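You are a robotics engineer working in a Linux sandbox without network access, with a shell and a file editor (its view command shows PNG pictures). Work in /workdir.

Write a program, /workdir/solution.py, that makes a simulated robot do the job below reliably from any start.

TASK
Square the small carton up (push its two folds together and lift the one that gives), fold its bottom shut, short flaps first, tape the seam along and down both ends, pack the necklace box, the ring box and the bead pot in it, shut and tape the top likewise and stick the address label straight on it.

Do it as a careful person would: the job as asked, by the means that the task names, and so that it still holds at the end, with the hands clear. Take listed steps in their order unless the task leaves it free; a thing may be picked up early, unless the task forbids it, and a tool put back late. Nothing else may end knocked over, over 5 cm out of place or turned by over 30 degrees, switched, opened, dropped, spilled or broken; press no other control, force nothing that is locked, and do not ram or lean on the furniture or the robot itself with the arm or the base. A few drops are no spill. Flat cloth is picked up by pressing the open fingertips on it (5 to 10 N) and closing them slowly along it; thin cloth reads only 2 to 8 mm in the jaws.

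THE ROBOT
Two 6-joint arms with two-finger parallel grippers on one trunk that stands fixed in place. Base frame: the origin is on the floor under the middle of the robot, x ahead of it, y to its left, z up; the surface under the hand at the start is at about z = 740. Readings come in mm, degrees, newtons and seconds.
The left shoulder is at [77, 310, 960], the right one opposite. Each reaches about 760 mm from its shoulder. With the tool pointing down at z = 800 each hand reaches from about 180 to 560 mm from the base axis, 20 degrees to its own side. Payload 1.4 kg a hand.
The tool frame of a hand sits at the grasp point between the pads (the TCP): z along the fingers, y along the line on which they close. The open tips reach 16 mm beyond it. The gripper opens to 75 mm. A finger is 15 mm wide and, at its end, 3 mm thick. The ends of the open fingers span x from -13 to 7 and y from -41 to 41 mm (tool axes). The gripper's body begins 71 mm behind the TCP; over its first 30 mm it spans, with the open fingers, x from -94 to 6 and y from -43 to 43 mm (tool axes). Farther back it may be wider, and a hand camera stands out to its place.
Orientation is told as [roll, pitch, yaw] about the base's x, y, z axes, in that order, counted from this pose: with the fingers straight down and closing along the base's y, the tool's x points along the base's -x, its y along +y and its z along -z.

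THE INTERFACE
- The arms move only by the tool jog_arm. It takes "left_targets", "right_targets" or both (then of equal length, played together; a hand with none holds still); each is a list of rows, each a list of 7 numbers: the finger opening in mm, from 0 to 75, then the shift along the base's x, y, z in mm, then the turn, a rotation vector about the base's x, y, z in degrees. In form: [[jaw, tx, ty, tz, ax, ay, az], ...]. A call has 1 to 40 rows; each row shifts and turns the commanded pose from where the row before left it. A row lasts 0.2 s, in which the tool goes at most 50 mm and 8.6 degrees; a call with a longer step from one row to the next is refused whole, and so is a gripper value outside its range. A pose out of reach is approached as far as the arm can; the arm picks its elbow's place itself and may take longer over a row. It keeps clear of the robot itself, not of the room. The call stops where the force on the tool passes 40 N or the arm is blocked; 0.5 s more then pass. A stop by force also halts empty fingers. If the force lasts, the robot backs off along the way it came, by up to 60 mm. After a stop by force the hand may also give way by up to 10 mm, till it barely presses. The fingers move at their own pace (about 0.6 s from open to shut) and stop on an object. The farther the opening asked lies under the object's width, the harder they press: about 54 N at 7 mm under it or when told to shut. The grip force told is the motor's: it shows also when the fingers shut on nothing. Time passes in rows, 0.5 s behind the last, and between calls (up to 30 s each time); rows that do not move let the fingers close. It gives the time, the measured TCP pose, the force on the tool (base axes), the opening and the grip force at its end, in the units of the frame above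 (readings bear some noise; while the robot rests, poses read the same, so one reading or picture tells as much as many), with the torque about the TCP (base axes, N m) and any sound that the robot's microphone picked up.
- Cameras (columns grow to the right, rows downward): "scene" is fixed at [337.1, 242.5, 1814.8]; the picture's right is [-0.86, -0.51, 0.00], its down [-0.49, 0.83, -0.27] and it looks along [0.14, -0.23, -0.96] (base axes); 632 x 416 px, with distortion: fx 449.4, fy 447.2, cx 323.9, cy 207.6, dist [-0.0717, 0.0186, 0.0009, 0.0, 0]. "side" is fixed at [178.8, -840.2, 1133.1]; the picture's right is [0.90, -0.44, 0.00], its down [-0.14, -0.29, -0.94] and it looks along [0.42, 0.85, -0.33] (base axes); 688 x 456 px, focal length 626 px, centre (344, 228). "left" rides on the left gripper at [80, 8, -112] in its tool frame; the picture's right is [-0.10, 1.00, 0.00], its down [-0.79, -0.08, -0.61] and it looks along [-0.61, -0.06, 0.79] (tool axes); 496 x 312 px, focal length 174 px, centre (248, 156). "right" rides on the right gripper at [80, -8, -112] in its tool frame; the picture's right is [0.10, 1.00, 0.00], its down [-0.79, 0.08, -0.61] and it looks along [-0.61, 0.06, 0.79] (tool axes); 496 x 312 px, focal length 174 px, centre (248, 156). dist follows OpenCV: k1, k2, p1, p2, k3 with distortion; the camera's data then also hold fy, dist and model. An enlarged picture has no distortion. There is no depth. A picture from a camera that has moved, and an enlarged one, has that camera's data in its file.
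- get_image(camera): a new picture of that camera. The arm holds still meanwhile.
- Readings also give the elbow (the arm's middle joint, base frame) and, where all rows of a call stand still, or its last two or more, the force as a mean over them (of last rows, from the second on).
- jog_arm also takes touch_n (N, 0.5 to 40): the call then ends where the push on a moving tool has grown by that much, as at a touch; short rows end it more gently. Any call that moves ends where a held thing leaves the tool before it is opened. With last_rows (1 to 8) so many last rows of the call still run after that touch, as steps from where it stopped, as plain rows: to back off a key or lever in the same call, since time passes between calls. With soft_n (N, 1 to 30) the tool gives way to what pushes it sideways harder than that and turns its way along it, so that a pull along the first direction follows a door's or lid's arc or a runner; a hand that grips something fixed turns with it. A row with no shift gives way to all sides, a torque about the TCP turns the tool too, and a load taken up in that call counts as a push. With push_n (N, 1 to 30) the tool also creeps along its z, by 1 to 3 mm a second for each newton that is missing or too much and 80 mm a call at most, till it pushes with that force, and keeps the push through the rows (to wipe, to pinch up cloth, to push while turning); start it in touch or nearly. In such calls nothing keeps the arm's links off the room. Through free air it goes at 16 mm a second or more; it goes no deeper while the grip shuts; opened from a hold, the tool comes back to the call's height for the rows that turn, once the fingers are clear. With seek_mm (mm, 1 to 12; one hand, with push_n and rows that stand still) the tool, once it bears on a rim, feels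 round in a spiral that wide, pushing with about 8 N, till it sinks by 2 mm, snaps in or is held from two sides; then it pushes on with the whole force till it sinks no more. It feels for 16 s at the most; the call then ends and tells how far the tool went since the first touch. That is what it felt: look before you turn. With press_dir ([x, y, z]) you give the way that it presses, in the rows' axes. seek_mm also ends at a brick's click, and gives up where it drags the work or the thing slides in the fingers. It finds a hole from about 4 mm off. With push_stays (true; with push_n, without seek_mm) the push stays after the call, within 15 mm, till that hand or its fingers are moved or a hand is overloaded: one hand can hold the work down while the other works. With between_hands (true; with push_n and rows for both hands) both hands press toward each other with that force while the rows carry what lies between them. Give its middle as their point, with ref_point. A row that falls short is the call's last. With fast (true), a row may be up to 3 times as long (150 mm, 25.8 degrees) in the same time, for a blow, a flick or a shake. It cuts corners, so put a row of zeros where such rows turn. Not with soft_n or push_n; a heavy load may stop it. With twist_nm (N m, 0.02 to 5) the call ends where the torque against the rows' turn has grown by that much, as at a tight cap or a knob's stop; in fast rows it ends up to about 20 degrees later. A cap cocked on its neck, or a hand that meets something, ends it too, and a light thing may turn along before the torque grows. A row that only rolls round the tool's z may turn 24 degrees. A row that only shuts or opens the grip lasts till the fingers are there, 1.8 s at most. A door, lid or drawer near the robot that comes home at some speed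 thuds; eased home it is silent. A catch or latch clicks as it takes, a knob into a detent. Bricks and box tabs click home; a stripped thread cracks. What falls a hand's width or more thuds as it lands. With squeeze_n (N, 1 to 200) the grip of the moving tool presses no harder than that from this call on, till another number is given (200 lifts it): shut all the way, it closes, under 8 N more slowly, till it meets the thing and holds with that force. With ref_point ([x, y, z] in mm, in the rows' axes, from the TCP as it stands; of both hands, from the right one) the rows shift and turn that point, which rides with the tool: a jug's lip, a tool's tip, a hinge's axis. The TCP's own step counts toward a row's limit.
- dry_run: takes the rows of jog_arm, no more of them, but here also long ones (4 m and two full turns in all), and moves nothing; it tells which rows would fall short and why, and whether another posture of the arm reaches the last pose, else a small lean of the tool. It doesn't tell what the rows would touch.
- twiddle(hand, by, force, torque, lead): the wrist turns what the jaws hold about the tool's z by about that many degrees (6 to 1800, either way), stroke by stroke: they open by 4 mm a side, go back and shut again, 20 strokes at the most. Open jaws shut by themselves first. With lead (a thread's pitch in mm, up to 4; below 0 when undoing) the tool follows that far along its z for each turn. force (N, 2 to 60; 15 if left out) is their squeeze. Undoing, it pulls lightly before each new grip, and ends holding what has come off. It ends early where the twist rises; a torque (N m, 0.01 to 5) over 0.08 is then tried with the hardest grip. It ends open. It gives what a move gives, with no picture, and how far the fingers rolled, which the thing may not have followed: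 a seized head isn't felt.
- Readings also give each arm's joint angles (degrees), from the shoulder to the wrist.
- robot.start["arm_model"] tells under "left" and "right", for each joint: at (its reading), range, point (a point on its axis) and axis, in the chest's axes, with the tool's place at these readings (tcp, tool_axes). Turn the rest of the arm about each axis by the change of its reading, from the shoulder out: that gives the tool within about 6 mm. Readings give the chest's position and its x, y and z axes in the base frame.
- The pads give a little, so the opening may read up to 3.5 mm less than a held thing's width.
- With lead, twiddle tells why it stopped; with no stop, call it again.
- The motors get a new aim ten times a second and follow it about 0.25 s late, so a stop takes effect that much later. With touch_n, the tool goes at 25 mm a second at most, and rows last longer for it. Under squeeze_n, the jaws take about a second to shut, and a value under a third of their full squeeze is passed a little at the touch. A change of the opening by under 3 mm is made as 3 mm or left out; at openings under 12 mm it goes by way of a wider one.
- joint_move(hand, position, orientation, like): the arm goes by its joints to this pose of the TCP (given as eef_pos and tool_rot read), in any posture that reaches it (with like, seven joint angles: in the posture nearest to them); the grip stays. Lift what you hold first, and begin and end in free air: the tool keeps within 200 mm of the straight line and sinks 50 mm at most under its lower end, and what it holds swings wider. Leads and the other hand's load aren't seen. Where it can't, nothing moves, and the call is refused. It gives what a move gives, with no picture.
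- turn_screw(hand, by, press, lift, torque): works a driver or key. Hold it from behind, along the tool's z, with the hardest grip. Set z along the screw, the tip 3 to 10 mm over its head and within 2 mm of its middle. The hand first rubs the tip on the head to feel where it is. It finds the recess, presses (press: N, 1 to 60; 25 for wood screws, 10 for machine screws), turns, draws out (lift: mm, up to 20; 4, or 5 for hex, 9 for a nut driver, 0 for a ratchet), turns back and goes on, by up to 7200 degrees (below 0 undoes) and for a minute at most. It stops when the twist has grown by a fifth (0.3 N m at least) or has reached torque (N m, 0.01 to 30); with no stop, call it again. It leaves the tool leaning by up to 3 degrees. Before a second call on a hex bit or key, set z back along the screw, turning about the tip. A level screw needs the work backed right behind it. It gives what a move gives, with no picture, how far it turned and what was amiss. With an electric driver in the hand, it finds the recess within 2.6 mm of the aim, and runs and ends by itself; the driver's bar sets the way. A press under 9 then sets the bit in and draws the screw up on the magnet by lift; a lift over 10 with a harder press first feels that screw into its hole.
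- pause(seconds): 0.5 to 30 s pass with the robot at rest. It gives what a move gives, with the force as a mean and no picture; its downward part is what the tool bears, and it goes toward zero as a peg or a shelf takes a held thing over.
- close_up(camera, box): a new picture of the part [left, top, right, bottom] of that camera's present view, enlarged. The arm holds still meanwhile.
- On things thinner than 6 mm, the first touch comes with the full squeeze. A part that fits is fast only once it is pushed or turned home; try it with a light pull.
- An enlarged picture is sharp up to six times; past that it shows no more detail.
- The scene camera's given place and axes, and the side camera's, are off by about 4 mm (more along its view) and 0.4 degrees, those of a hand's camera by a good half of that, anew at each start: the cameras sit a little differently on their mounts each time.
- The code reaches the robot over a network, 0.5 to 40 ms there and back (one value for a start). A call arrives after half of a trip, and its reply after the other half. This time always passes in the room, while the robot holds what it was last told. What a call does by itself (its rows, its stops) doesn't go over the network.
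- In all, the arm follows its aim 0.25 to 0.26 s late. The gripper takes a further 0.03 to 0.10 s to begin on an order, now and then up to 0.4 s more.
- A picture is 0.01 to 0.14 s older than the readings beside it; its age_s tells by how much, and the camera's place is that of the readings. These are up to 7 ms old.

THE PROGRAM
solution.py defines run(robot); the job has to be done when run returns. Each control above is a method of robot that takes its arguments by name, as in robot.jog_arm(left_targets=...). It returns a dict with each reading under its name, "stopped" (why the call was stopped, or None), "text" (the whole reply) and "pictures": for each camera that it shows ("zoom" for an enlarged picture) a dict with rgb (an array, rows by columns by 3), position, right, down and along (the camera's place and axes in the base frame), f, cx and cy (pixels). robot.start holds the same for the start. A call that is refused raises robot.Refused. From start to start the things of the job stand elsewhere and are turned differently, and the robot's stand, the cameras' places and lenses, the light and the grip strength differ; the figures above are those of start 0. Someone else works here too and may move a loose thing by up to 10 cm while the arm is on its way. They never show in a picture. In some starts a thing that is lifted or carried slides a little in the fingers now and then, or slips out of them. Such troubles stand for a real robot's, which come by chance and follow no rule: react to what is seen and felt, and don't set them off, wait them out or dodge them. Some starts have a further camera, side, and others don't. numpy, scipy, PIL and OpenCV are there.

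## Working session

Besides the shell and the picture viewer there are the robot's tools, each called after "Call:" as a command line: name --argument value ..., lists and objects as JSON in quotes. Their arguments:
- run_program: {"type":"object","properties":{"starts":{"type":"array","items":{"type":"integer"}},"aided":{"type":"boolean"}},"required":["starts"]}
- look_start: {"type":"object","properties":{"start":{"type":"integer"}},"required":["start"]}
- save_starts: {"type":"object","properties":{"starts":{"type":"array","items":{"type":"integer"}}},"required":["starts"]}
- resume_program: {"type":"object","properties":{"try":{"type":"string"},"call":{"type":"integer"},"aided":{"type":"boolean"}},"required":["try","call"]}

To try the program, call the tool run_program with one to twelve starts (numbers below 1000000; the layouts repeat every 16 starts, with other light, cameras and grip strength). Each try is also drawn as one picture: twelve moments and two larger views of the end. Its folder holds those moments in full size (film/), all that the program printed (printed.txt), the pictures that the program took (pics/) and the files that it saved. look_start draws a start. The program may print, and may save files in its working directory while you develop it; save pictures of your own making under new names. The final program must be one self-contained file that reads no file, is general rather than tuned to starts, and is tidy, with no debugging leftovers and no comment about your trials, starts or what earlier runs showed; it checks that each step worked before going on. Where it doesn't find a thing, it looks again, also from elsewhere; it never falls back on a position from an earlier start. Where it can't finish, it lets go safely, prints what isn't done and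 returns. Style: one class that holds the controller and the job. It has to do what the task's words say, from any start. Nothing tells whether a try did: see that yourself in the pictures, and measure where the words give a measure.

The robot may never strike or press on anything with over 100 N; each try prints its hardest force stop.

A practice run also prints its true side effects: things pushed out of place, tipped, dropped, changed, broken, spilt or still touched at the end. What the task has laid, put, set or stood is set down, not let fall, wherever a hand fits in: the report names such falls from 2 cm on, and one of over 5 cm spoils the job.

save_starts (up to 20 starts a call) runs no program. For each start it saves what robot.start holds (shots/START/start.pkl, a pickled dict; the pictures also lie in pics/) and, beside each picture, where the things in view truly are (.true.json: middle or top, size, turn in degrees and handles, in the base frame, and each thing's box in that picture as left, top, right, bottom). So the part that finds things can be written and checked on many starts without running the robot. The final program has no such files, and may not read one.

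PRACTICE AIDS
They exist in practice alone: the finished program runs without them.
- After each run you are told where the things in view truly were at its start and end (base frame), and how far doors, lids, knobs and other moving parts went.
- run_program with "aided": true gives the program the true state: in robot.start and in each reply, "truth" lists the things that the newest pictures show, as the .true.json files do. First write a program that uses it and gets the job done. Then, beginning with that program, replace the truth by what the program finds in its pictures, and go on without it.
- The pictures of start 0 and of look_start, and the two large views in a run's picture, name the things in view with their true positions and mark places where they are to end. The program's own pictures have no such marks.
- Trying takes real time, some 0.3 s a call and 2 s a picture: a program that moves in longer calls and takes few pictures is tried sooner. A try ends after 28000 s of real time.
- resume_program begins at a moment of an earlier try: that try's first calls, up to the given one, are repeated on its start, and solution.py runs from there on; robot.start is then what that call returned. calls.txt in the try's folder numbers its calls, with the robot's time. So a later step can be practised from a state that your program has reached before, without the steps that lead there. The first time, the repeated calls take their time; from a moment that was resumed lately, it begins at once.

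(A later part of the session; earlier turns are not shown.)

```bash
cd /workdir && cat src/10_motion.py src/20_look.py
```

```text
class Packer:
    def __init__(self, robot):
        self.robot = robot
        self.read = dict(robot.start)
        self.scene = robot.start["pictures"]["scene"]
        self.skew = {hand: np.zeros(12) for hand in SIDE}
        self.held = {hand: np.zeros((0, 3)) for hand in SIDE}       # points of what a hand carries, in its frame
        self.poses, self.things = {}, {}                            # what stands on the table, and blocks around it
        self.gun_home = None
        self.top = None                                             # the table top's outline
        self.tints = {}                                             # the table top's colour in each camera
        self.asked, self.way = {}, {}
        for hand in SIDE:
            self.take_over(hand, min(75.0, self.read[hand + "_width"]))

    # ---------------------------------------------------------------- moving

    def call(self, name, **arguments):
        reply = getattr(self.robot, name)(**arguments)
        self.read.update(reply)
        return reply

    def reading(self, hand):
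        turned = Rotation.from_euler("xyz", self.read[hand + "_tool_rot"], degrees=True).as_matrix()
        return np.array(self.read[hand + "_eef_pos"], float), turned @ DOWN

    def place(self, hand, q):
        """Where the tool truly is when the motors read these angles."""
        p, R = chain(hand, q + self.skew[hand][:6])[2:]
        return p + self.skew[hand][6:9], R

    def joints(self, hand, way):
        """The motors' angles that truly bring the tool to a way."""
        return joints_for(hand, way.p - self.skew[hand][6:9], way.R) - self.skew[hand][:6]

    def pose(self, hand):
        return self.place(hand, joints_for(hand, *self.reading(hand)))

    def tip(self, hand, at=TIP):
        p, R = self.pose(hand)
        return p + R @ at

    def width(self, hand):
        return self.read[hand + "_width"]

    def take_over(self, hand, jaw):
        """Go on from where the hand is, as the robot does after a stop."""
        self.asked[hand] = self.reading(hand)
        self.way[hand] = Way(*self.pose(hand), jaw, NONE, NONE)

    def command(self, hand, way):
        """The pose to ask of the soft arm so that it comes to lie, and to push, as the way says."""
        q = self.joints(hand, way)
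        points, hinges, p, _ = chain(hand, q)
        q = q + np.degrees((np.cross(hinges, p - points) @ way.force / 1000 + hinges @ way.torque) / STIFF)
        wanted = chain(hand, q)[2]
        low, high = np.maximum(RANGE[:, 0] + 1.5, vec(-180, -180, BEND + 6, -180, -180, -180)), RANGE[:, 1] - 1.5
        for _ in range(3):                  # at a joint's end the others make up for the place
            if (q >= low).all() and (q <= high).all():
                break
            q = np.clip(q, low, high)
            points, hinges, p, _ = chain(hand, q)
            slopes = np.radians(np.cross(hinges, p - points)).T * ((q > low) & (q < high))
            q = q + np.linalg.solve(slopes.T @ slopes + np.diag([1.0, 1, 1, 4, 4, 4]), slopes.T @ (wanted - p))
        return chain(hand, np.clip(q, low, high))[2:]

    def move(self, left=None, right=None, speed=200.0, spin=40.0, rest=0, **options):
        """Take the hands through their ways together, on straight lines."""
        plans = {hand: [ways] if isinstance(ways, Way) else list(ways)
                 for hand, ways in (("left", left), ("right", right)) if ways is not None}
        stations = {hand: [(self.way[hand], self.asked[hand])] for hand in plans}
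        for k in range(max(map(len, plans.values()))):
            legs = {hand: (stations[hand][-1][0], plans[hand][min(k, len(plans[hand]) - 1)]) for hand in plans}
            seconds = max(max(norm(b.p - a.p) / speed, norm(turn_vector(b.R @ a.R.T)) / spin,
                              norm(self.command(hand, b)[0] - self.command(hand, a)[0]) / speed)
                          for hand, (a, b) in legs.items())
            count = max(1, int(np.ceil(seconds / 0.2 - 1e-6)))
            for step in range(1, count + 1):
                self.add_station(stations, {hand: between(*legs[hand], step / count) for hand in plans})
        for line in stations.values():
            line += line[-1:] * rest
        for first in range(0, len(next(iter(stations.values()))) - 1, 40):
            self.play({hand: line[first:first + 41] for hand, line in stations.items()}, options)

    def go(self, hand, ways, **options):
        self.move(**{hand: ways}, **options)

    def add_station(self, stations, ways):
        """Append one step for each hand, cut into as many rows as the robot's limits ask for."""
        goals = {hand: self.command(hand, way) for hand, way in ways.items()}
        starts = {hand: stations[hand][-1][1] for hand in ways}
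        steps = {hand: (goals[hand][0] - starts[hand][0], turn_vector(goals[hand][1] @ starts[hand][1].T)) for hand in ways}
        count = int(max(max(norm(shift) / 49, norm(twist) / 8.5) for shift, twist in steps.values())) + 1
        for hand, (shift, twist) in steps.items():
            p, R = starts[hand]
            stations[hand] += [(ways[hand], (p + shift * k / count, turn(twist, k / count) @ R)) for k in range(1, count + 1)]

    def play(self, stations, options):
        rows = {hand + "_targets": [[float(way.jaw), *map(float, p - p0), *map(float, turn_vector(R @ R0.T))]
                                    for (_, (p0, R0)), (way, (p, R)) in zip(line, line[1:])]
                for hand, line in stations.items()}
        reply = self.call("jog_arm", **rows, **options)
        short = re.search(r"out of reach[^\n]*?row (\d+)", reply["text"])
        for hand, line in stations.items():
            self.way[hand], self.asked[hand] = line[min(int(short.group(1)), len(line) - 1) if short else -1]
            if reply["stopped"]:
                self.take_over(hand, self.way[hand].jaw)
        if reply["stopped"] or short:
            raise Trouble(f"an arm was stopped ({reply['stopped'] or 'out of reach'})")

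    def shifted(self, hand, by=NONE, **changes):
        """The hand's present way, shifted and without its push."""
        return self.way[hand]._replace(**{"p": self.way[hand].p + by, "force": NONE, "torque": NONE, **changes})

    def settle(self, hand, way, at=TIP, within=1.5):
        """Go to a way through free air, and make up for what the joints' friction leaves over."""
        aim = way
        for _ in range(3):
            self.go(hand, aim, speed=100, rest=1)
            miss = way.p + way.R @ at - self.tip(hand, at)
            if norm(miss) < within or norm(miss) > 15:
                break
            aim = aim._replace(p=aim.p + miss)
        return aim.p - way.p

    # ---------------------------------------------------------------- finding a path

    def hand_points(self, hand, p, R, jaw):
        return p + np.vstack([*hand_parts(jaw), self.held[hand]]) @ R.T

    def room(self, hand, q, jaw):
        """How far a posture keeps from each obstacle, less the distance that is wanted there."""
        other, way = OTHER[hand], self.way[OTHER[hand]]
        points, theirs = self.hand_points(hand, *self.place(hand, q), jaw), self.hand_points(other, *way[:3])
        arm, their_arm = spine(hand, q), spine(other, self.joints(other, way))
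        return vec(*[min(outside(points, block) - 22, outside(arm[14:], block) - 55)
                     for block in sum(self.things.values(), ROOM)],
                   norm(arm[:, None] - their_arm).min() - 165, norm(points[:, None] - theirs).min() - 40,
                   norm(points[:, None] - their_arm).min() - 70, norm(theirs[:, None] - arm).min() - 70,
                   norm(points[:, None] - arm[:14]).min() - 70, 3 * leeway(hand, q) - 9)

    def fits(self, hand, way):
        return self.room(hand, self.joints(hand, way), way.jaw).min() > 0

    def gap(self, points, names):
        """How far some points keep from the named things."""
        return min([outside(points, block) for name in names for block in self.things.get(name, ())] + [100])

    def ease(self, hand, ways, names=()):
        """The least leeway of the arm, or the least gap between the hand and the named things, in some ways."""
        return min(min(leeway(hand, self.joints(hand, way)), self.gap(self.hand_points(hand, *way[:3]), names)) for way in ways)

    def reaching(self, hand, points, R):
        """Tool axes that are tilted outwards just enough to reach all of some points with the fingertips."""
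        across = np.cross(unit((points[0] - vec(60, 300 * SIDE[hand], 0)) * vec(1, 1, 0)), Z)
        tilted = [turn(across, tilt) @ R for tilt in range(0, 46, 3)]
        return max(tilted, key=lambda R: min(self.ease(hand, [touch(point, R) for point in points]), 7))

    def travel(self, hand, goal, upright=False, speed=240):
        """Go to a way around all obstacles, turning the joints evenly; upright keeps the hand's load level."""
        start = self.way[hand]
        ends = [self.joints(hand, way) for way in (start, goal)]
        jaw = max(start.jaw, goal.jaw) if not len(self.held[hand]) else self.width(hand)
        least = [np.minimum(self.room(hand, q, jaw), 0) - 3 for q in ends]

        def postures(knots, step):
            return [q for a, b in zip(knots, knots[1:]) for q in np.linspace(a, b, int(np.abs(b - a).max() / step) + 2)[1:]]

        def clear(q):
            R = self.place(hand, q)[1]
            if upright and (R @ start.R.T)[2, 2] < cos(35):
                return False
            wanted = np.minimum(*[np.minimum(low + 0.8 * np.abs(q - end).max(), 0) for low, end in zip(least, ends)])
            return (self.room(hand, q, jaw) >= wanted).all()

        def raised(way, height):
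            return self.joints(hand, way._replace(p=way.p + Z * height))

        random = np.random.default_rng(0)
        routes = [[]] + [[raised(start, a), raised(goal, b)] for a, b in product((0, 50, 110, 180), repeat=2)]
        routes += [[(ends[0] + ends[1]) / 2 + random.normal(size=6) * vec(15, 25, 25, 30, 25, 10) * (1 + k / 400)] for k in range(600)]
        routes += [[end + random.normal(size=6) * vec(15, 20, 20, 25, 20, 10) for end in ends] for _ in range(900)]
        routes = [[ends[0], *route, ends[1]] for route in routes]
        for knots in sorted(routes, key=lambda knots: norm(np.diff(knots, axis=0) * vec(2, 2, 2, 1, 1, 0.5)).sum()):
            if all(map(clear, knots[1:-1])) and all(map(clear, postures(knots, 15))) and all(map(clear, postures(knots, 3))):
                path = [self.place(hand, q) for q in postures(knots, 8)]
                ways = [between(start, goal, (k + 1) / len(path))._replace(p=p, R=R) for k, (p, R) in enumerate(path)]
                return self.go(hand, ways[:-1] + [goal], speed=speed, spin=42)
        raise Trouble(f"no free path for the {hand} arm")

    def approach(self, left, right):
        """Bring both hands to their ways, one after the other."""
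        goals = {"left": left, "right": right}
        first = max(SIDE, key=lambda hand: self.room(hand, self.joints(hand, goals[hand]), goals[hand].jaw)[-6:-2].min())
        if self.room(first, self.joints(first, goals[first]), goals[first].jaw)[-6:-2].min() < -20:
            self.park(OTHER[first])
        for hand in (first, OTHER[first]):
            self.travel(hand, goals[hand])

    def park(self, *hands):
        """Take hands out of the work's and the scene camera's way."""
        for hand in hands:
            side = SIDE[hand]
            way = touch(vec(230, 540 * side, 990), turn(Z, 50 * side) @ turn(Y, -20) @ DOWN, 75)
            if norm(way.p - self.way[hand].p) > 10:
                self.travel(hand, way)

    # ---------------------------------------------------------------- looking

    def view(self, camera, picture):
        """Make a view of a picture: the camera's true place, colours against the table top's, the robot masked."""
        colour = np.log(cv2.GaussianBlur(picture["rgb"].astype(np.float32), (0, 0), 0.7) + 6)
        view = View(np.array(picture["position"]), np.column_stack([picture[key] for key in ("right", "down", "along")]),
                    picture["f"], vec(picture["cx"], picture["cy"]),
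                    colour[..., 0] - colour[..., 1], colour[..., 1] - colour[..., 2], colour[..., 1], None)
        if camera in SIDE:
            view = self.mounted(camera, view, self.reading(camera), self.skew[camera])
        parts = []
        for hand in SIDE:
            p, R = self.pose(hand)
            own = hand_parts(self.width(hand))[:3 if hand == camera else 5]
            parts += [p + (part[:, None] + grid(*[(-5, 5)] * 3) * (1 if hand == camera else 2)).reshape(-1, 3) @ R.T for part in own]
            if hand != camera:
                parts += [point + grid(*[(-50, 50)] * 3) for point in spine(hand, joints_for(hand, p, R))]
        free = silhouette(view, [part for part in parts if ((part - view.p) @ view.R)[:, 2].min() > 5]) == 0
        top = silhouette(view, [grid((x, x + 50), (y, y + 50), (TABLE,)) for x in range(350, 700, 50) for y in range(-650, 400, 50)
                                if (vec(x, y, TABLE) - view.p) @ view.R[:, 2] > 80]) > 0
        top &= free & (np.abs(view.red) < 0.2) & (np.abs(view.yellow - 0.05) < 0.25) & (view.light > np.log(70))
        if top.mean() > 0.08 or camera not in self.tints:
            self.tints[camera] = [np.median(channel[top if top.any() else free]) for channel in view[4:7]]
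        return View(*view[:4], *(channel - tint for channel, tint in zip(view[4:7], self.tints[camera])), free)

    @staticmethod
    def mounted(hand, view, reading, skew):
        """A hand camera's view, moved from its reported place to its true one."""
        p, R = chain(hand, joints_for(hand, *reading) + skew[:6])[2:]
        change = R @ reading[1].T
        return view._replace(p=p + skew[6:9] + R @ skew[9:] + change @ (view.p - reading[0]), R=change @ view.R)

    def look(self, camera):
        return self.view(camera, self.call("get_image", camera=camera)["pictures"][camera])

    def overview(self, point=None, size=None):
        """An undistorted picture by the scene camera: of all that it sees, or of a stretch around a point."""
        whole = self.scene["rgb"].shape[1::-1]
        box = vec(0, 0, *whole)
        if point is not None:
            local = (point - self.scene["position"]) @ np.column_stack([self.scene[key] for key in ("right", "down", "along")])
            middle = local[:2] / local[2] * self.scene["f"] + (self.scene["cx"], self.scene["cy"])
            half = np.minimum(vec(whole[0] / whole[1], 1) * self.scene["f"] * size / 2 / local[2], box[2:] / 2)
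            middle = np.clip(middle, half, whole - half)
            box = np.concatenate([middle - half, middle + half])
        return self.view("scene", self.call("close_up", camera="scene", box=[int(v) for v in box])["pictures"]["zoom"])

    def viewpoints(self, hand, point, distances, heights=(50, 62, 74, 86)):
        """Ways from which the hand's camera sees a point above the fingers, with their joint angles."""
        found = []
        for distance, height, bearing, roll in product(distances, heights, range(0, 360, 20), range(0, 360, 30)):
            towards = level(bearing) * cos(height) - Z * sin(height)
            R = axes(towards, level(roll) + Z * 0.01) @ turn(Y, 10)
            way = touch(point - towards * distance, R, 75, at=LENS)
            q = self.joints(hand, way)
            if (q > RANGE[:, 0] + 10).all() and (q < RANGE[:, 1] - 10).all() and q[2] > BEND + 25:
                found.append((way, q))
        return found

    def look_at(self, hand, point, distance, wish=lambda way: 0.0, **options):
        """Take a picture of a point with a hand, from the nearest good place."""
        here = self.joints(hand, self.way[hand])
        choices = self.viewpoints(hand, point, (distance, distance * 1.2), **options)
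        for way, _ in sorted(choices, key=lambda choice: wish(choice[0]) + 0.3 * norm(choice[1] - here)):
            if self.fits(hand, way):
                self.travel(hand, way)
                return self.look(hand)
        raise Trouble(f"the {hand} hand finds no place to look from")

    def know(self, name, pose):
        """Keep a thing's pose and a block around it; None takes it off the table."""
        self.poses.pop(name, None)
        self.things.pop(name, None)
        if pose is not None:
            parts = KINDS[name].shape(pose)
            parts = parts + placed([GUN_HEAD], *pose) if name == "tape gun" else [np.vstack(parts)]
            self.poses[name], self.things[name] = vec(*pose), [around(part, pose[2]) for part in parts]

    def sight(self, view, name, but=()):
        """A view with the mask of a thing's colour, and where neither the robot nor another thing interferes."""
        others = [(part[:, None] + grid(*[(-4, 4)] * 3)).reshape(-1, 3)
                  for other, pose in self.poses.items() if other not in (name, *but) for part in KINDS[other].shape(pose)]
        if "tape gun" in self.poses and name != "tape gun":
            others += placed([GUN_HEAD], *self.poses["tape gun"])
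        known = view.free & (silhouette(view, [part for part in others if ((part - view.p) @ view.R[:, 2]).min() > 5]) == 0)
        if name in ("bead pot", "ring box", "feeder"):
            known &= silhouette(view, self.patches(view)) > 0
        return view, KINDS[name].colour(view), known

    def patches(self, view, near=None, within=None):
        """Squares that cover the table top, or its part near a point, in front of a camera."""
        middles = grid(np.arange(200, 1000, 20), np.arange(-900, 800, 20), (TABLE,))
        middles = middles[(middles - view.p) @ view.R[:, 2] > 40]
        if near is not None:
            middles = middles[norm(middles[:, :2] - near[:2]) < within]
        return [middle + grid((-10, 10), (-10, 10), (0,)) for middle in middles if self.inland(middle) > 10]

    def inland(self, point):
        """How far a point lies inside the table top's outline."""
        return cv2.pointPolygonTest(self.top, (float(point[0]), float(point[1])), True)

    def find_table(self, view):
        sheet = np.stack(np.meshgrid(np.arange(0, 1300, 4.0), np.arange(-1100, 1000, 4.0), TABLE), axis=-1)[:, :, 0]
        plain = (np.hypot(view.red, view.yellow) < 0.075) & (np.abs(view.light) < 0.45) & view.free
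        plain = cv2.morphologyEx((sample(view, plain, sheet) > 0.5).astype(np.uint8), cv2.MORPH_OPEN, np.ones((5, 5)))
        _, regions, stats, _ = cv2.connectedComponentsWithStats(plain)
        if len(stats) < 2:
            raise Trouble("the table isn't seen")
        self.top = cv2.convexHull(sheet[regions == 1 + stats[1:, cv2.CC_STAT_AREA].argmax()][:, :2].astype(np.float32))

    def locate(self, name, views, guess, within=0, spread=(12, 12, 6), turns=None, but=()):
        """A thing's pose in some views, looked for within a distance of a guess; and how badly it matches."""
        kind = KINDS[name]
        sights = [self.sight(view, name, but) for view in views]
        if within:
            turns = kind.period / 2 if turns is None else turns
            region = self.patches(views[0], vec(*guess), within)
            guess = search(sights[0], kind.shape, guess, guess[2] + np.arange(-turns, turns + 1, 7.5), region)
        pose, _, misfit = fit(sights, kind.shape, guess, spread)
        return pose, misfit

    def hunt(self, name, guess, spread=(12, 12, 6)):
        """Find a thing anywhere on the table: with the scene camera, or else with the hands' cameras."""
        self.know(name, None)
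        pose, misfit = self.locate(name, [self.overview()], guess, 1500, spread)
        places = sorted(product((400, 580), range(-560, 400, 180)), key=lambda place: norm(place - vec(*guess[:2])))
        while misfit > 0.4 and places:
            place = vec(*places.pop(0), TABLE)
            hand = "left" if place[1] > -100 else "right"
            self.park(OTHER[hand])
            pose, misfit = self.locate(name, [self.look_at(hand, place, 300)], [*place[:2], *guess[2:]], 200, spread)
        if misfit > 0.4:
            raise Trouble(f"the {name} isn't found")
        self.know(name, pose)
        return pose

    def survey(self):
        """Find the table and all things on it, and learn where the hands truly are."""
        self.things["unknown"] = [Block(vec(520, 0, TABLE), np.eye(3), vec(280, 900, 75))]
        self.park(*sorted(SIDE, key=lambda hand: -SIDE[hand] * self.way[hand].p[1]))
        view = self.overview()
        self.find_table(view)
        missing = []
        for name in ("tape gun", "flat carton", "feeder", *GOODS):
            pose, misfit = self.locate(name, [view], (500, -100, 0), 1500)
            if misfit < 0.4:
                self.know(name, pose)
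            else:
                missing.append(name)
        if "flat carton" in missing:
            missing.remove("flat carton")
            self.hunt("flat carton", (500, -100, 0))
        self.measure_flat()
        if not missing:
            del self.things["unknown"]
        for hand in SIDE:
            self.calibrate(hand)
        for name in missing:
            self.hunt(name, (500, -100, 0))
        self.things.pop("unknown", None)
        self.gun_home = self.poses["tape gun"]

    def measure_flat(self):
        """Measure the flat carton; the slots between its upper flaps tell which end is which."""
        x, y, yaw = self.poses["flat carton"]
        view = self.overview(vec(x, y, TABLE) + 70 * level(yaw), 520)
        pose, misfit = self.locate("flat carton", [view], (x, y, yaw), 130, turns=30)
        if misfit > 0.15:
            pose = self.hunt("flat carton", (x, y, yaw))
            view = self.overview(vec(*pose[:2], TABLE) + 70 * level(pose[2]), 520)
        ends = [pose, vec(*pose[:2] + 140 * level(pose[2])[:2], pose[2] + 180)]
        slots = grid(np.arange(33, 48), (-105, -90, -75, 75, 90, 105), (12,))
        dark = [sample(view, view.light, placed([slots], *end)[0].reshape(-1, 6, 3)).min(axis=0).mean() for end in ends]
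        pose = self.locate("flat carton", [view], ends[int(np.argmin(dark))])[0]
        self.know("flat carton", (*pose[:2], nearest(pose[2], -80)))

    def calibrate(self, hand):
        """Learn how the arm differs from its readings, from pictures of the flat carton in many postures."""
        for _ in range(3):
            pose = self.poses["flat carton"]
            choices = self.viewpoints(hand, vec(*pose[:2], TABLE) + 70 * level(pose[2]), (290, 350, 410), (38, 50, 62, 74, 86))
            choices = [choice for choice in choices if self.fits(hand, choice[0])]
            chosen, shots = [], []
            for _ in range(min(7, len(choices))):
                chosen.append(max(choices, key=lambda choice: min(
                    [norm((choice[1] - q) * vec(0.5, 1, 1, 1, 1.5, 0.6)) for _, q in chosen] or [-abs(choice[1][5])])))
            for way, _ in sorted(chosen, key=lambda choice: choice[1][5]):
                self.travel(hand, way)
                shots.append((self.look(hand), self.reading(hand)))
            self.park(hand)
            self.measure_flat()
            skew, agreeing = self.skew_from(hand, shots)
            if agreeing >= 4 and norm(self.poses["flat carton"] - pose) < 3:
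                self.skew[hand] = skew
                self.way[hand] = Way(*self.place(hand, joints_for(hand, *self.asked[hand])), 75, NONE, NONE)
                return
        raise Trouble(f"the {hand} arm can't be calibrated")

    def skew_from(self, hand, shots):
        """The skew that explains pictures of the flat carton, and how many of them agree with it."""
        parts = KINDS["flat carton"].shape(self.poses["flat carton"])

        def misses(skew):
            out = [skew / SKEW_SPREAD]
            for (view, reading), seen, weight in matches:
                true = self.mounted(hand, view, reading, skew)
                out.append(0.3 * weight @ np.concatenate([true.p - seen.p, turn_vector(true.R @ seen.R.T)]))
            return np.concatenate(out)

        skew = np.zeros(12)
        for blurs, spread, limit in (((10, 7, 4, 2), 1.0, 0.1), ((7, 4, 2), 0.6, 0.06), ((4, 2, 1, 1), 0.6, 0.03)):
            matches = []
            for shot in shots:
                view = self.mounted(hand, *shot, skew)
                change, information, misfit = fit([self.sight(view, "flat carton")], lambda _: parts, np.zeros(6),
                                                  vec(12, 12, 12, 3, 3, 3) * spread, blurs, nudged)
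                if misfit < limit:
                    matches.append((shot, nudged(view, change), np.linalg.cholesky(information).T))
            skew = least_squares(misses, skew, loss="cauchy", f_scale=1.5).x
        return skew, int((norm(misses(skew)[12:].reshape(-1, 6)) < 4).sum())
```

```bash
cd /workdir && cat src/30_goods.py src/40_square.py src/90_dev.py dev/e34.py res.sh last.sh pics.sh tools/env.py
```

```text
    # ---------------------------------------------------------------- handling the goods

    def grips(self, hand, name, pose, tilts, depth, offset=0.0):
        """The ways to grip one of the goods, each with how easy it is."""
        size = GOODS[name]
        others = [other for other in self.things if other not in (name, "label")]
        found = []
        for yaw, tilt in product(pose[2] + np.arange(0, 360, KINDS[name].period), tilts):
            way = touch(vec(*pose[:2], TABLE + size[2] - depth) - level(yaw) * offset, grasp_axes(level(yaw), tilt), size[1] + 20)
            ways = [way._replace(p=way.p + Z * height) for height in (0, 30, 70)]
            free = min(self.ease(hand, ways, others), min(self.hand_points(hand, *way[:3])[:, 2]) - TABLE + 2)
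            found.append((min(free, 6) + 0.2 * min(self.ease(hand, ways), 20) - 0.03 * abs(tilt), free, way))
        return sorted(found, key=lambda grip: -grip[0])

    def pick(self, hand, name, plan):
        """Grip one of the goods where it is seen, in the way that plan(pose) gives, and lift it a little."""
        size = GOODS[name]
        for _ in range(6):
            before = self.poses[name]
            way = plan(before)
            self.travel(hand, way._replace(p=way.p + Z * 70, jaw=75))
            pose, misfit = self.locate(name, [self.look(hand)], before, 130)
            if misfit > 0.35:
                self.park(hand)
                self.hunt(name, before)
                continue
            pose[2] = before[2] if name == "bead pot" else nearest(pose[2], before[2], KINDS[name].period)
            self.know(name, pose)
            if norm(pose - before) > 12:
                continue
            way = plan(pose)
            if norm(turn_vector(way.R @ self.way[hand].R.T)) > 20:
                continue
            self.go(hand, way._replace(p=way.p + Z * 50))
            way = way._replace(p=way.p + self.settle(hand, way._replace(p=way.p + Z * 30)))
            self.go(hand, way, speed=80, rest=1)
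            self.go(hand, way._replace(jaw=0), rest=5, squeeze_n=15)
            if abs(self.width(hand) - size[1] + 1) < 4:
                p, R = self.pose(hand)
                self.held[hand] = (corners(self.things[name][0]) - p) @ R
                self.know(name, None)
                self.go(hand, self.shifted(hand, Z * 12), speed=60)
                return pose, Way(p, R, 0, NONE, NONE)
            self.go(hand, way._replace(jaw=75), rest=2)
            self.go(hand, self.shifted(hand, Z * 70))
        raise Trouble(f"the {name} can't be gripped")

    def shift(self, name, spots, ends=lambda pose: True):
        """Carry one of the goods to the first of some spots that suits, with the left hand."""
        size, tilts = GOODS[name], range(-40, 41, 8)
        depth = min(22, size[2] - 7)

        def put(grip, pose, goal):
            T = turn(Z, goal[2] - pose[2])
            return grip._replace(p=vec(*goal[:2], 0) + T @ (grip.p - vec(*pose[:2], 0)), R=T @ grip.R, jaw=size[1] + 16)

        def plan(pose):
            others = [other for other in self.things if other not in (name, "label")]
            for need, (_, free, grip) in product((5, 1), self.grips("left", name, pose, tilts, depth)[:6]):
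                for goal in spots(pose) if free >= need else ():
                    way = put(grip, pose, goal)
                    if self.ease("left", [way, way._replace(p=way.p + Z * 70)], others) > need and ends(goal):
                        plan.goal = goal
                        return grip
            raise Trouble(f"there is no way to move the {name}")

        pose, grip = self.pick("left", name, plan)
        way = put(grip, pose, plan.goal)._replace(jaw=0)
        self.travel("left", way._replace(p=way.p + Z * 14), upright=True)
        self.go("left", way._replace(p=way.p + self.settle("left", way._replace(p=way.p + Z * 8)), force=-Z), speed=30, rest=1)
        self.let_go("left", size[1] + 16)
        self.know(name, plan.goal)
        self.go("left", self.shifted("left", Z * 70))

    def let_go(self, hand, jaw):
        self.go(hand, self.shifted(hand, jaw=jaw), rest=3, squeeze_n=200)
        self.held[hand] = np.zeros((0, 3))

    def vacant(self, name, pose, margin):
        """Whether a thing would stand well on the table and apart from all other things."""
        block = around(np.vstack(KINDS[name].shape(pose)), pose[2])
        points = block.p + grid(np.linspace(-1, 1, 7), (-1, 0, 1), (-1,)) * block.half @ block.R.T + Z * 4
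        return (min(map(self.inland, points)) > 12
                and self.gap(points, [other for other in self.things if other != name]) > margin)

    def clear_away(self, zone):
        """Put those of the goods aside that stand within 25 mm of some points on the table."""
        def in_zone(name, pose):
            return outside(zone, around(np.vstack(KINDS[name].shape(pose)), pose[2])) < 25

        for _ in range(6):
            names = [name for name in GOODS if in_zone(name, self.poses[name])]
            if not names:
                return
            name = max(names, key=lambda name: self.grips("left", name, self.poses[name], range(-40, 41, 8), 19)[0][0])

            def spots(pose):
                goals = [vec(x, y, nearest(yaw, pose[2])) for x, y, yaw in
                         product(range(300, 560, 20), range(100, 460, 20), (pose[2], pose[2] - 45, pose[2] + 45))]
                goals.sort(key=lambda goal: norm((goal - pose) * vec(1, 1, 0.3)) + 0.5 * norm(goal[:2] - (330, 120)))
                return (goal for goal in goals if not in_zone(name, goal) and self.vacant(name, goal, 32))

            self.shift(name, spots)
        raise Trouble("the goods can't be put aside")

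    # ---------------------------------------------------------------- squaring the carton up

    @staticmethod
    def flat_points(pose):
        return placed([grid(np.linspace(-102, 242, 13), np.linspace(-122, 122, 9), (8,))], *pose)[0]

    @staticmethod
    def folds(pose):
        """The ways of squaring up: a stop at the near fold, a push at the far one, and a hold on the upper corner."""
        middle, seam, Q = vec(*pose[:2], TABLE), level(pose[2]), turn(Z, pose[2] + 90)

        def stop(out=0.0, up=1.0, lean=38, push=NONE):
            return touch(middle - seam * (101 + out) + Z * up, Q @ turn(Y, -10) @ turn(X, -lean) @ DOWN, 0, push)

        def press(angle, out=0.0, up=0.0, push=NONE):
            point = middle + seam * (103 + 140 * cos(angle) + out) + Z * (max(140 * sin(angle) - 2, 0) + up)
            return touch(point, Q @ turn(Y, -15) @ turn(X, -5 - 0.05 * angle) @ DOWN, 0, push)

        def corner(angle, along=0.0, down=0.0, off=NONE):
            point = middle + seam * (48 + 140 * cos(angle)) + Z * (8 + 140 * sin(angle)) + off
            return touch(point, Q @ turn(Y, -15) @ turn(X, 35) @ DOWN, 45, -seam * along - Z * down, at=vec(0, 22, 16))

        return stop, press, corner

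    def work_place(self):
        """Poses through which the flat carton can slide to a place where both hands can square it up."""
        start, fixed = self.poses["flat carton"], ("feeder", "tape gun")
        goals = list(grid(range(410, 491, 10), range(-210, -69, 10), range(-92, -67, 4)))
        goals += [start] * bool((np.abs(start - (450, -140, -80)) <= (40, 70, 12)).all())
        goals.sort(key=lambda goal: norm((goal - (445, -150, -80)) * vec(1, 0.6, 2)) + 25 * (goal is not start))
        first = self.gap(self.flat_points(start), fixed)
        for need, goal in product((7, 3), goals):
            stop, press, corner = self.folds(goal)
            if (self.gap(self.flat_points(goal), fixed) < 2 * need
                    or self.ease("left", [stop(15, 0), stop(lean=48), stop(15, 60)], fixed) < need
                    or self.ease("right", [press(0, 15), press(45), press(90), corner(33), corner(135)], fixed) < need):
                continue
            for detour in sorted(grid((-50, 0, 50), (-50, 0, 50), (0,)), key=norm):
                path = [start + (goal - start) * s + detour * sin(180 * s) for s in np.linspace(0, 1, 13)]
                if all(self.gap(self.flat_points(pose), fixed) > min(first - 1, 8) for pose in path):
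                    return path
        raise Trouble("there is no room to square the carton up")

    def drag(self, path):
        """Slide the flat carton through some poses, with the fingertips of both hands pressed on it."""
        half = path[len(path) // 2]
        towards = turn(Z, -half[2]) @ unit(vec(60, 300, 0) - vec(*half[:2], 0) - 70 * level(half[2]))
        lines, tools = {}, {}
        for hand, side in SIDE.items():
            spot = vec(70, 0, 0) + side * 100 * towards
            lines[hand] = [placed([spot + Z * np.interp(spot[0], (-100, 40), (6, 11))], *pose)[0] for pose in path]
            facing = unit(vec(60, 300 * side, 0) - lines[hand][0] * vec(1, 1, 0))
            tools[hand] = self.reaching(hand, [*lines[hand], lines[hand][0] + Z * 60, lines[hand][-1] + Z * 60], grasp_axes(facing, -8))

        def ways(k, up=0.0, press=0.0, pull=0.0):
            return [touch(line[k] + Z * up, tools[hand], 0, unit(line[max(k, 1)] - line[max(k, 1) - 1] + Z * 1e-3) * pull - Z * press)
                    for hand, line in lines.items()]

        self.approach(*ways(0, 60))
        self.move(*ways(0, 12), speed=100)
        self.move(*ways(0, 0, 6), speed=30, rest=1)
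        self.move(*zip(*[ways(k, 0, 6, 1.6) for k in range(len(path))]), speed=70, rest=1)
        self.move(*zip(ways(-1, 0, 4), ways(-1, 4), ways(-1, 60)), speed=100)
        self.know("flat carton", path[-1])

    def make_room(self):
        """Put the goods out of the way and slide the flat carton to the place of work."""
        for _ in range(6):
            path = self.work_place()
            goal = path[-1]
            zone = [self.flat_points(pose) for pose in path[::2]] + placed([grid((-190, -150, -110), range(-80, 81, 20), (8,))], *goal)
            zone += [disc(*TAPING[:2], radius, (TABLE + 8,)) for radius in (60, 100, 140, 175)]
            self.clear_away(np.vstack(zone))
            self.park("left")
            self.measure_flat()
            if norm(self.poses["flat carton"] - path[0]) > 8:
                continue
            if norm((goal - path[0]) * vec(1, 1, 2)) < 14:
                return
            strokes = int(abs(goal[2] - path[0][2]) / 45) + 1
            self.drag(path[:int(np.ceil(12 / strokes)) + 1])
            self.park("left", "right")
            self.measure_flat()
        raise Trouble("the flat carton can't be slid into place")

    def open_up(self):
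        """Push the carton's two folds together, lift the one that gives, and bend the walls past square."""
        pose = self.poses["flat carton"]
        seam = level(pose[2])
        stop, press, corner = self.folds(pose)

        def squeeze(angle, force):
            line = unit(press(angle).p - stop().p)
            line = unit(seam * (204 + 140 * cos(angle)) + Z * (140 * sin(angle) - 3))
            return stop(lean=np.interp(angle, (60, 105), (38, 48)), push=line * force - Z * (6 + 0.1 * force)), press(angle, push=-line * force)

        self.approach(stop(16, 70), press(0, 14, 70))
        self.move(stop(16, 8), press(0, 14, 8), speed=100)
        self.move(stop(16, 0, push=-5 * Z), press(0, 14, push=-2 * Z), speed=25)
        self.move(stop(push=8 * seam - 5 * Z), press(0, push=-8 * seam - Z), speed=30)
        self.move(*squeeze(11, 9), speed=40)
        self.move(*squeeze(11, 26), speed=60, rest=2)
        self.move(*zip(*[squeeze(*step) for step in ((14, 18), (22, 11), (40, 8))]), speed=60, rest=1)
        self.move(*zip(*[squeeze(*step) for step in ((60, 4), (75, 2), (90, 2), (70, 1), (50, 0), (28, 0))]), speed=100)
        self.know("flat carton", None)
        self.know("carton", (*pose, 73.4, 90, 57, 0, 0, 0, 0, 0))



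# ======================================================================== development only
import os, pickle, json
np.set_printoptions(precision=1, suppress=True, linewidth=170)
_log = open('log.txt', 'w')
def log(*a): print(*a, file=_log, flush=True)
class _P(pickle.Pickler):
    def persistent_id(self, o):
        if isinstance(o, type) and globals().get(o.__name__) is o and o.__module__ == Packer.__module__: return o.__name__
class _U(pickle.Unpickler):
    def persistent_load(self, n): return globals()[n]
class Dev(Packer):
    def __init__(self, robot):
        self.n = 0; self.truth = {}; self.cams = dict(robot.start.get('pictures') or {})
        super().__init__(robot); self.note(robot.start)
    def note(self, r):
        for t in r.get('truth') or []: self.truth[t['name']] = dict(t, n=self.n)
    def call(self, name, **kw):
        self.n += 1; r = super().call(name, **kw); self.note(r)
        if name == 'get_image': self.cams[kw['camera']] = r['pictures'][kw['camera']]
        if name == 'jog_arm':
            for l in r['text'].split('\n'):
                if l and not l.startswith(('time_s', 'left_', 'right_', 'chest', 'truth', 'stops so far')) and 'joints allow' not in l: log(f'   !#{self.n}', l[:230])
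        return r
    def move(self, left=None, right=None, **kw):
        for h, ws in (('left', left), ('right', right)):
            for w in ([] if ws is None else [ws] if isinstance(ws, Way) else ws):
                q = self.joints(h, w); sl = leeway(h, q)
                if sl < 1.5: log(f'   IK#{self.n+1}', h, w.p, q, round(sl, 1))
        return super().move(left, right, **kw)
    def show(self, tag='', hands=SIDE):
        for h in hands:
            p, R = self.pose(h); w = self.way[h]
            log(f"#{self.n} {tag} {h[0]} tip={self.tip(h)} err={p+R@TIP-w.p-w.R@TIP} dr={np.linalg.norm(turn_vector(R@w.R.T)):.1f} F={-np.array(self.read[h+'_ft_force'])} want={w.force} w={self.read[h+'_width']}")
    def pic(self, cam): return self.call('get_image', camera=cam)['pictures'][cam]
    def peek(self, cam, P, size):
        if cam not in self.cams: self.pic(cam)
        c = self.cams[cam]; d = P - c['position']; z = d @ c['along']; u = c['cx'] + c['f'] * (d @ c['right']) / z; v = c['cy'] + c['f'] * (d @ c['down']) / z
        k = c['f'] * size / 2 / z; H, W = c['rgb'].shape[:2]
        return self.call('close_up', camera=cam, box=[int(max(0, u - k * W / H)), int(max(0, v - k)), int(min(W, u + k * W / H)), int(min(H, v + k))])['pictures']['zoom']
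    def ang(self):
        T = self.truth; g = lambda n: T.get('small carton ' + n, {}).get('now'); c = T.get('small carton', {})
        return f"c={c.get('centre')} yaw={c.get('yaw')} tilt={c.get('tilt')} wall={g('left wall')} bot(lrfb)={[g(x+' bottom flap') for x in ('left','right','front','back')]} top={[g(x+' top flap') for x in ('left','right','front','back')]}"
    def save(self, name, **kw):
        _P(open(f'/workdir/ck/{name}.pkl', 'wb')).dump(({k: v for k, v in self.__dict__.items() if k != 'robot'}, kw)); log('CHECKPOINT', name, os.path.basename(os.getcwd()), self.n)
    def restore(self, name):
        d, kw = _U(open(f'/workdir/ck/{name}.pkl', 'rb')).load(); self.__dict__.update(d); return kw
    def true_frame(self):
        """centre of the wall ring, seam direction (left wall to right wall), direction to the top flaps"""
        T = {k[13:]: np.array(t['centre']) for k, t in self.truth.items() if k.startswith('small carton') and 'centre' in t and t['n'] == self.n}
        P = {k[13:]: np.array(t['pivot']) for k, t in self.truth.items() if k.endswith('flap') and t['n'] == self.n}
        M = {'': (0, 0, -71.7), 'back wall': (0, 0, 71.7), 'left wall': (-101.7, 0, 0), 'right wall': (101.7, 0, 0)}
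        a = [M[k] for k in M if k in T]; b = [T[k] for k in M if k in T]
        for k, p in P.items():
            s, e, _ = k.split(); m = M['' if s == 'front' else s + ' wall']; a.append((m[0], (47 if s in ('left', 'right') else 50.5) * (1 if e == 'top' else -1), m[2])); b.append(p)
        a, b = np.array(a, float), np.array(b, float); R = Rotation.align_vectors(b - b.mean(0), a - a.mean(0))[0].as_matrix()
        return b.mean(0) - R @ a.mean(0), R[:, 0], R[:, 1]
    def wall(self, P):
        self.peek('side' if 'side' in self.cams else 'scene', P, 350); return self.truth['small carton left wall']['now']
    def at_wall(self, o, ex, z=-40):
        P = o - ex * 104 + Z * z; R = axes(-Z * cos(20) + ex * sin(20), -ex)
        self.move(self.swing('left', touch(P - ex * 40 + Z * 40, R, 75))); self.pic('left'); self.peek('left', P, 160)
    def raw(self, P, size, cam='scene'):
        return self.peek(cam, P, size)
    def off(self):
        """scene frame less true frame, from the flat carton"""
        t = self.truth.get('small carton'); p = self.poses['flat carton']
        self.offset = (vec(*t['centre'][:2], 0), p - vec(*t['centre'][:2], t['yaw']))
    def true(self, name):
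        t = self.truth[name]; o, d = self.offset
        return o + turn(Z, d[2]) @ (vec(*t['centre']) - o) + vec(*d[:2], 0), t.get('yaw', 0) + d[2]
def run(robot):
    c=Dev(robot); c.survey(); c.off(); n=os.getcwd().split('start')[-1]; c.save('cal'+n); log(c.poses)
    c.make_room(); log(c.poses); c.save('room'+n)
#!/bin/bash
cd /workdir; rm -f view/a.png; cut -c1-260 $(./last.sh)/log.txt | awk '/IK#/{if(!(($1) in s)){s[$1]=1;print};next}{print}'; [ -n "$1" ] && ./pics.sh "$@" 2>/dev/null; true
#!/bin/bash
ls -d /workdir/runs/* | sort -V | tail -1
#!/bin/bash
# pics.sh cols scale [grep pattern] [run]
cd /workdir; R=${4:-$(./last.sh)}; python3 tools/mont.py view/a.png $1 $2 $(ls $R/pics/*.png | grep -v /000_ | grep -E "${3:-.}")
import glob
src=''.join(open(f).read() for f in sorted(glob.glob('/workdir/src/[0-8]*.py')))
exec(src)
np.set_printoptions(precision=1, suppress=True, linewidth=170)
```

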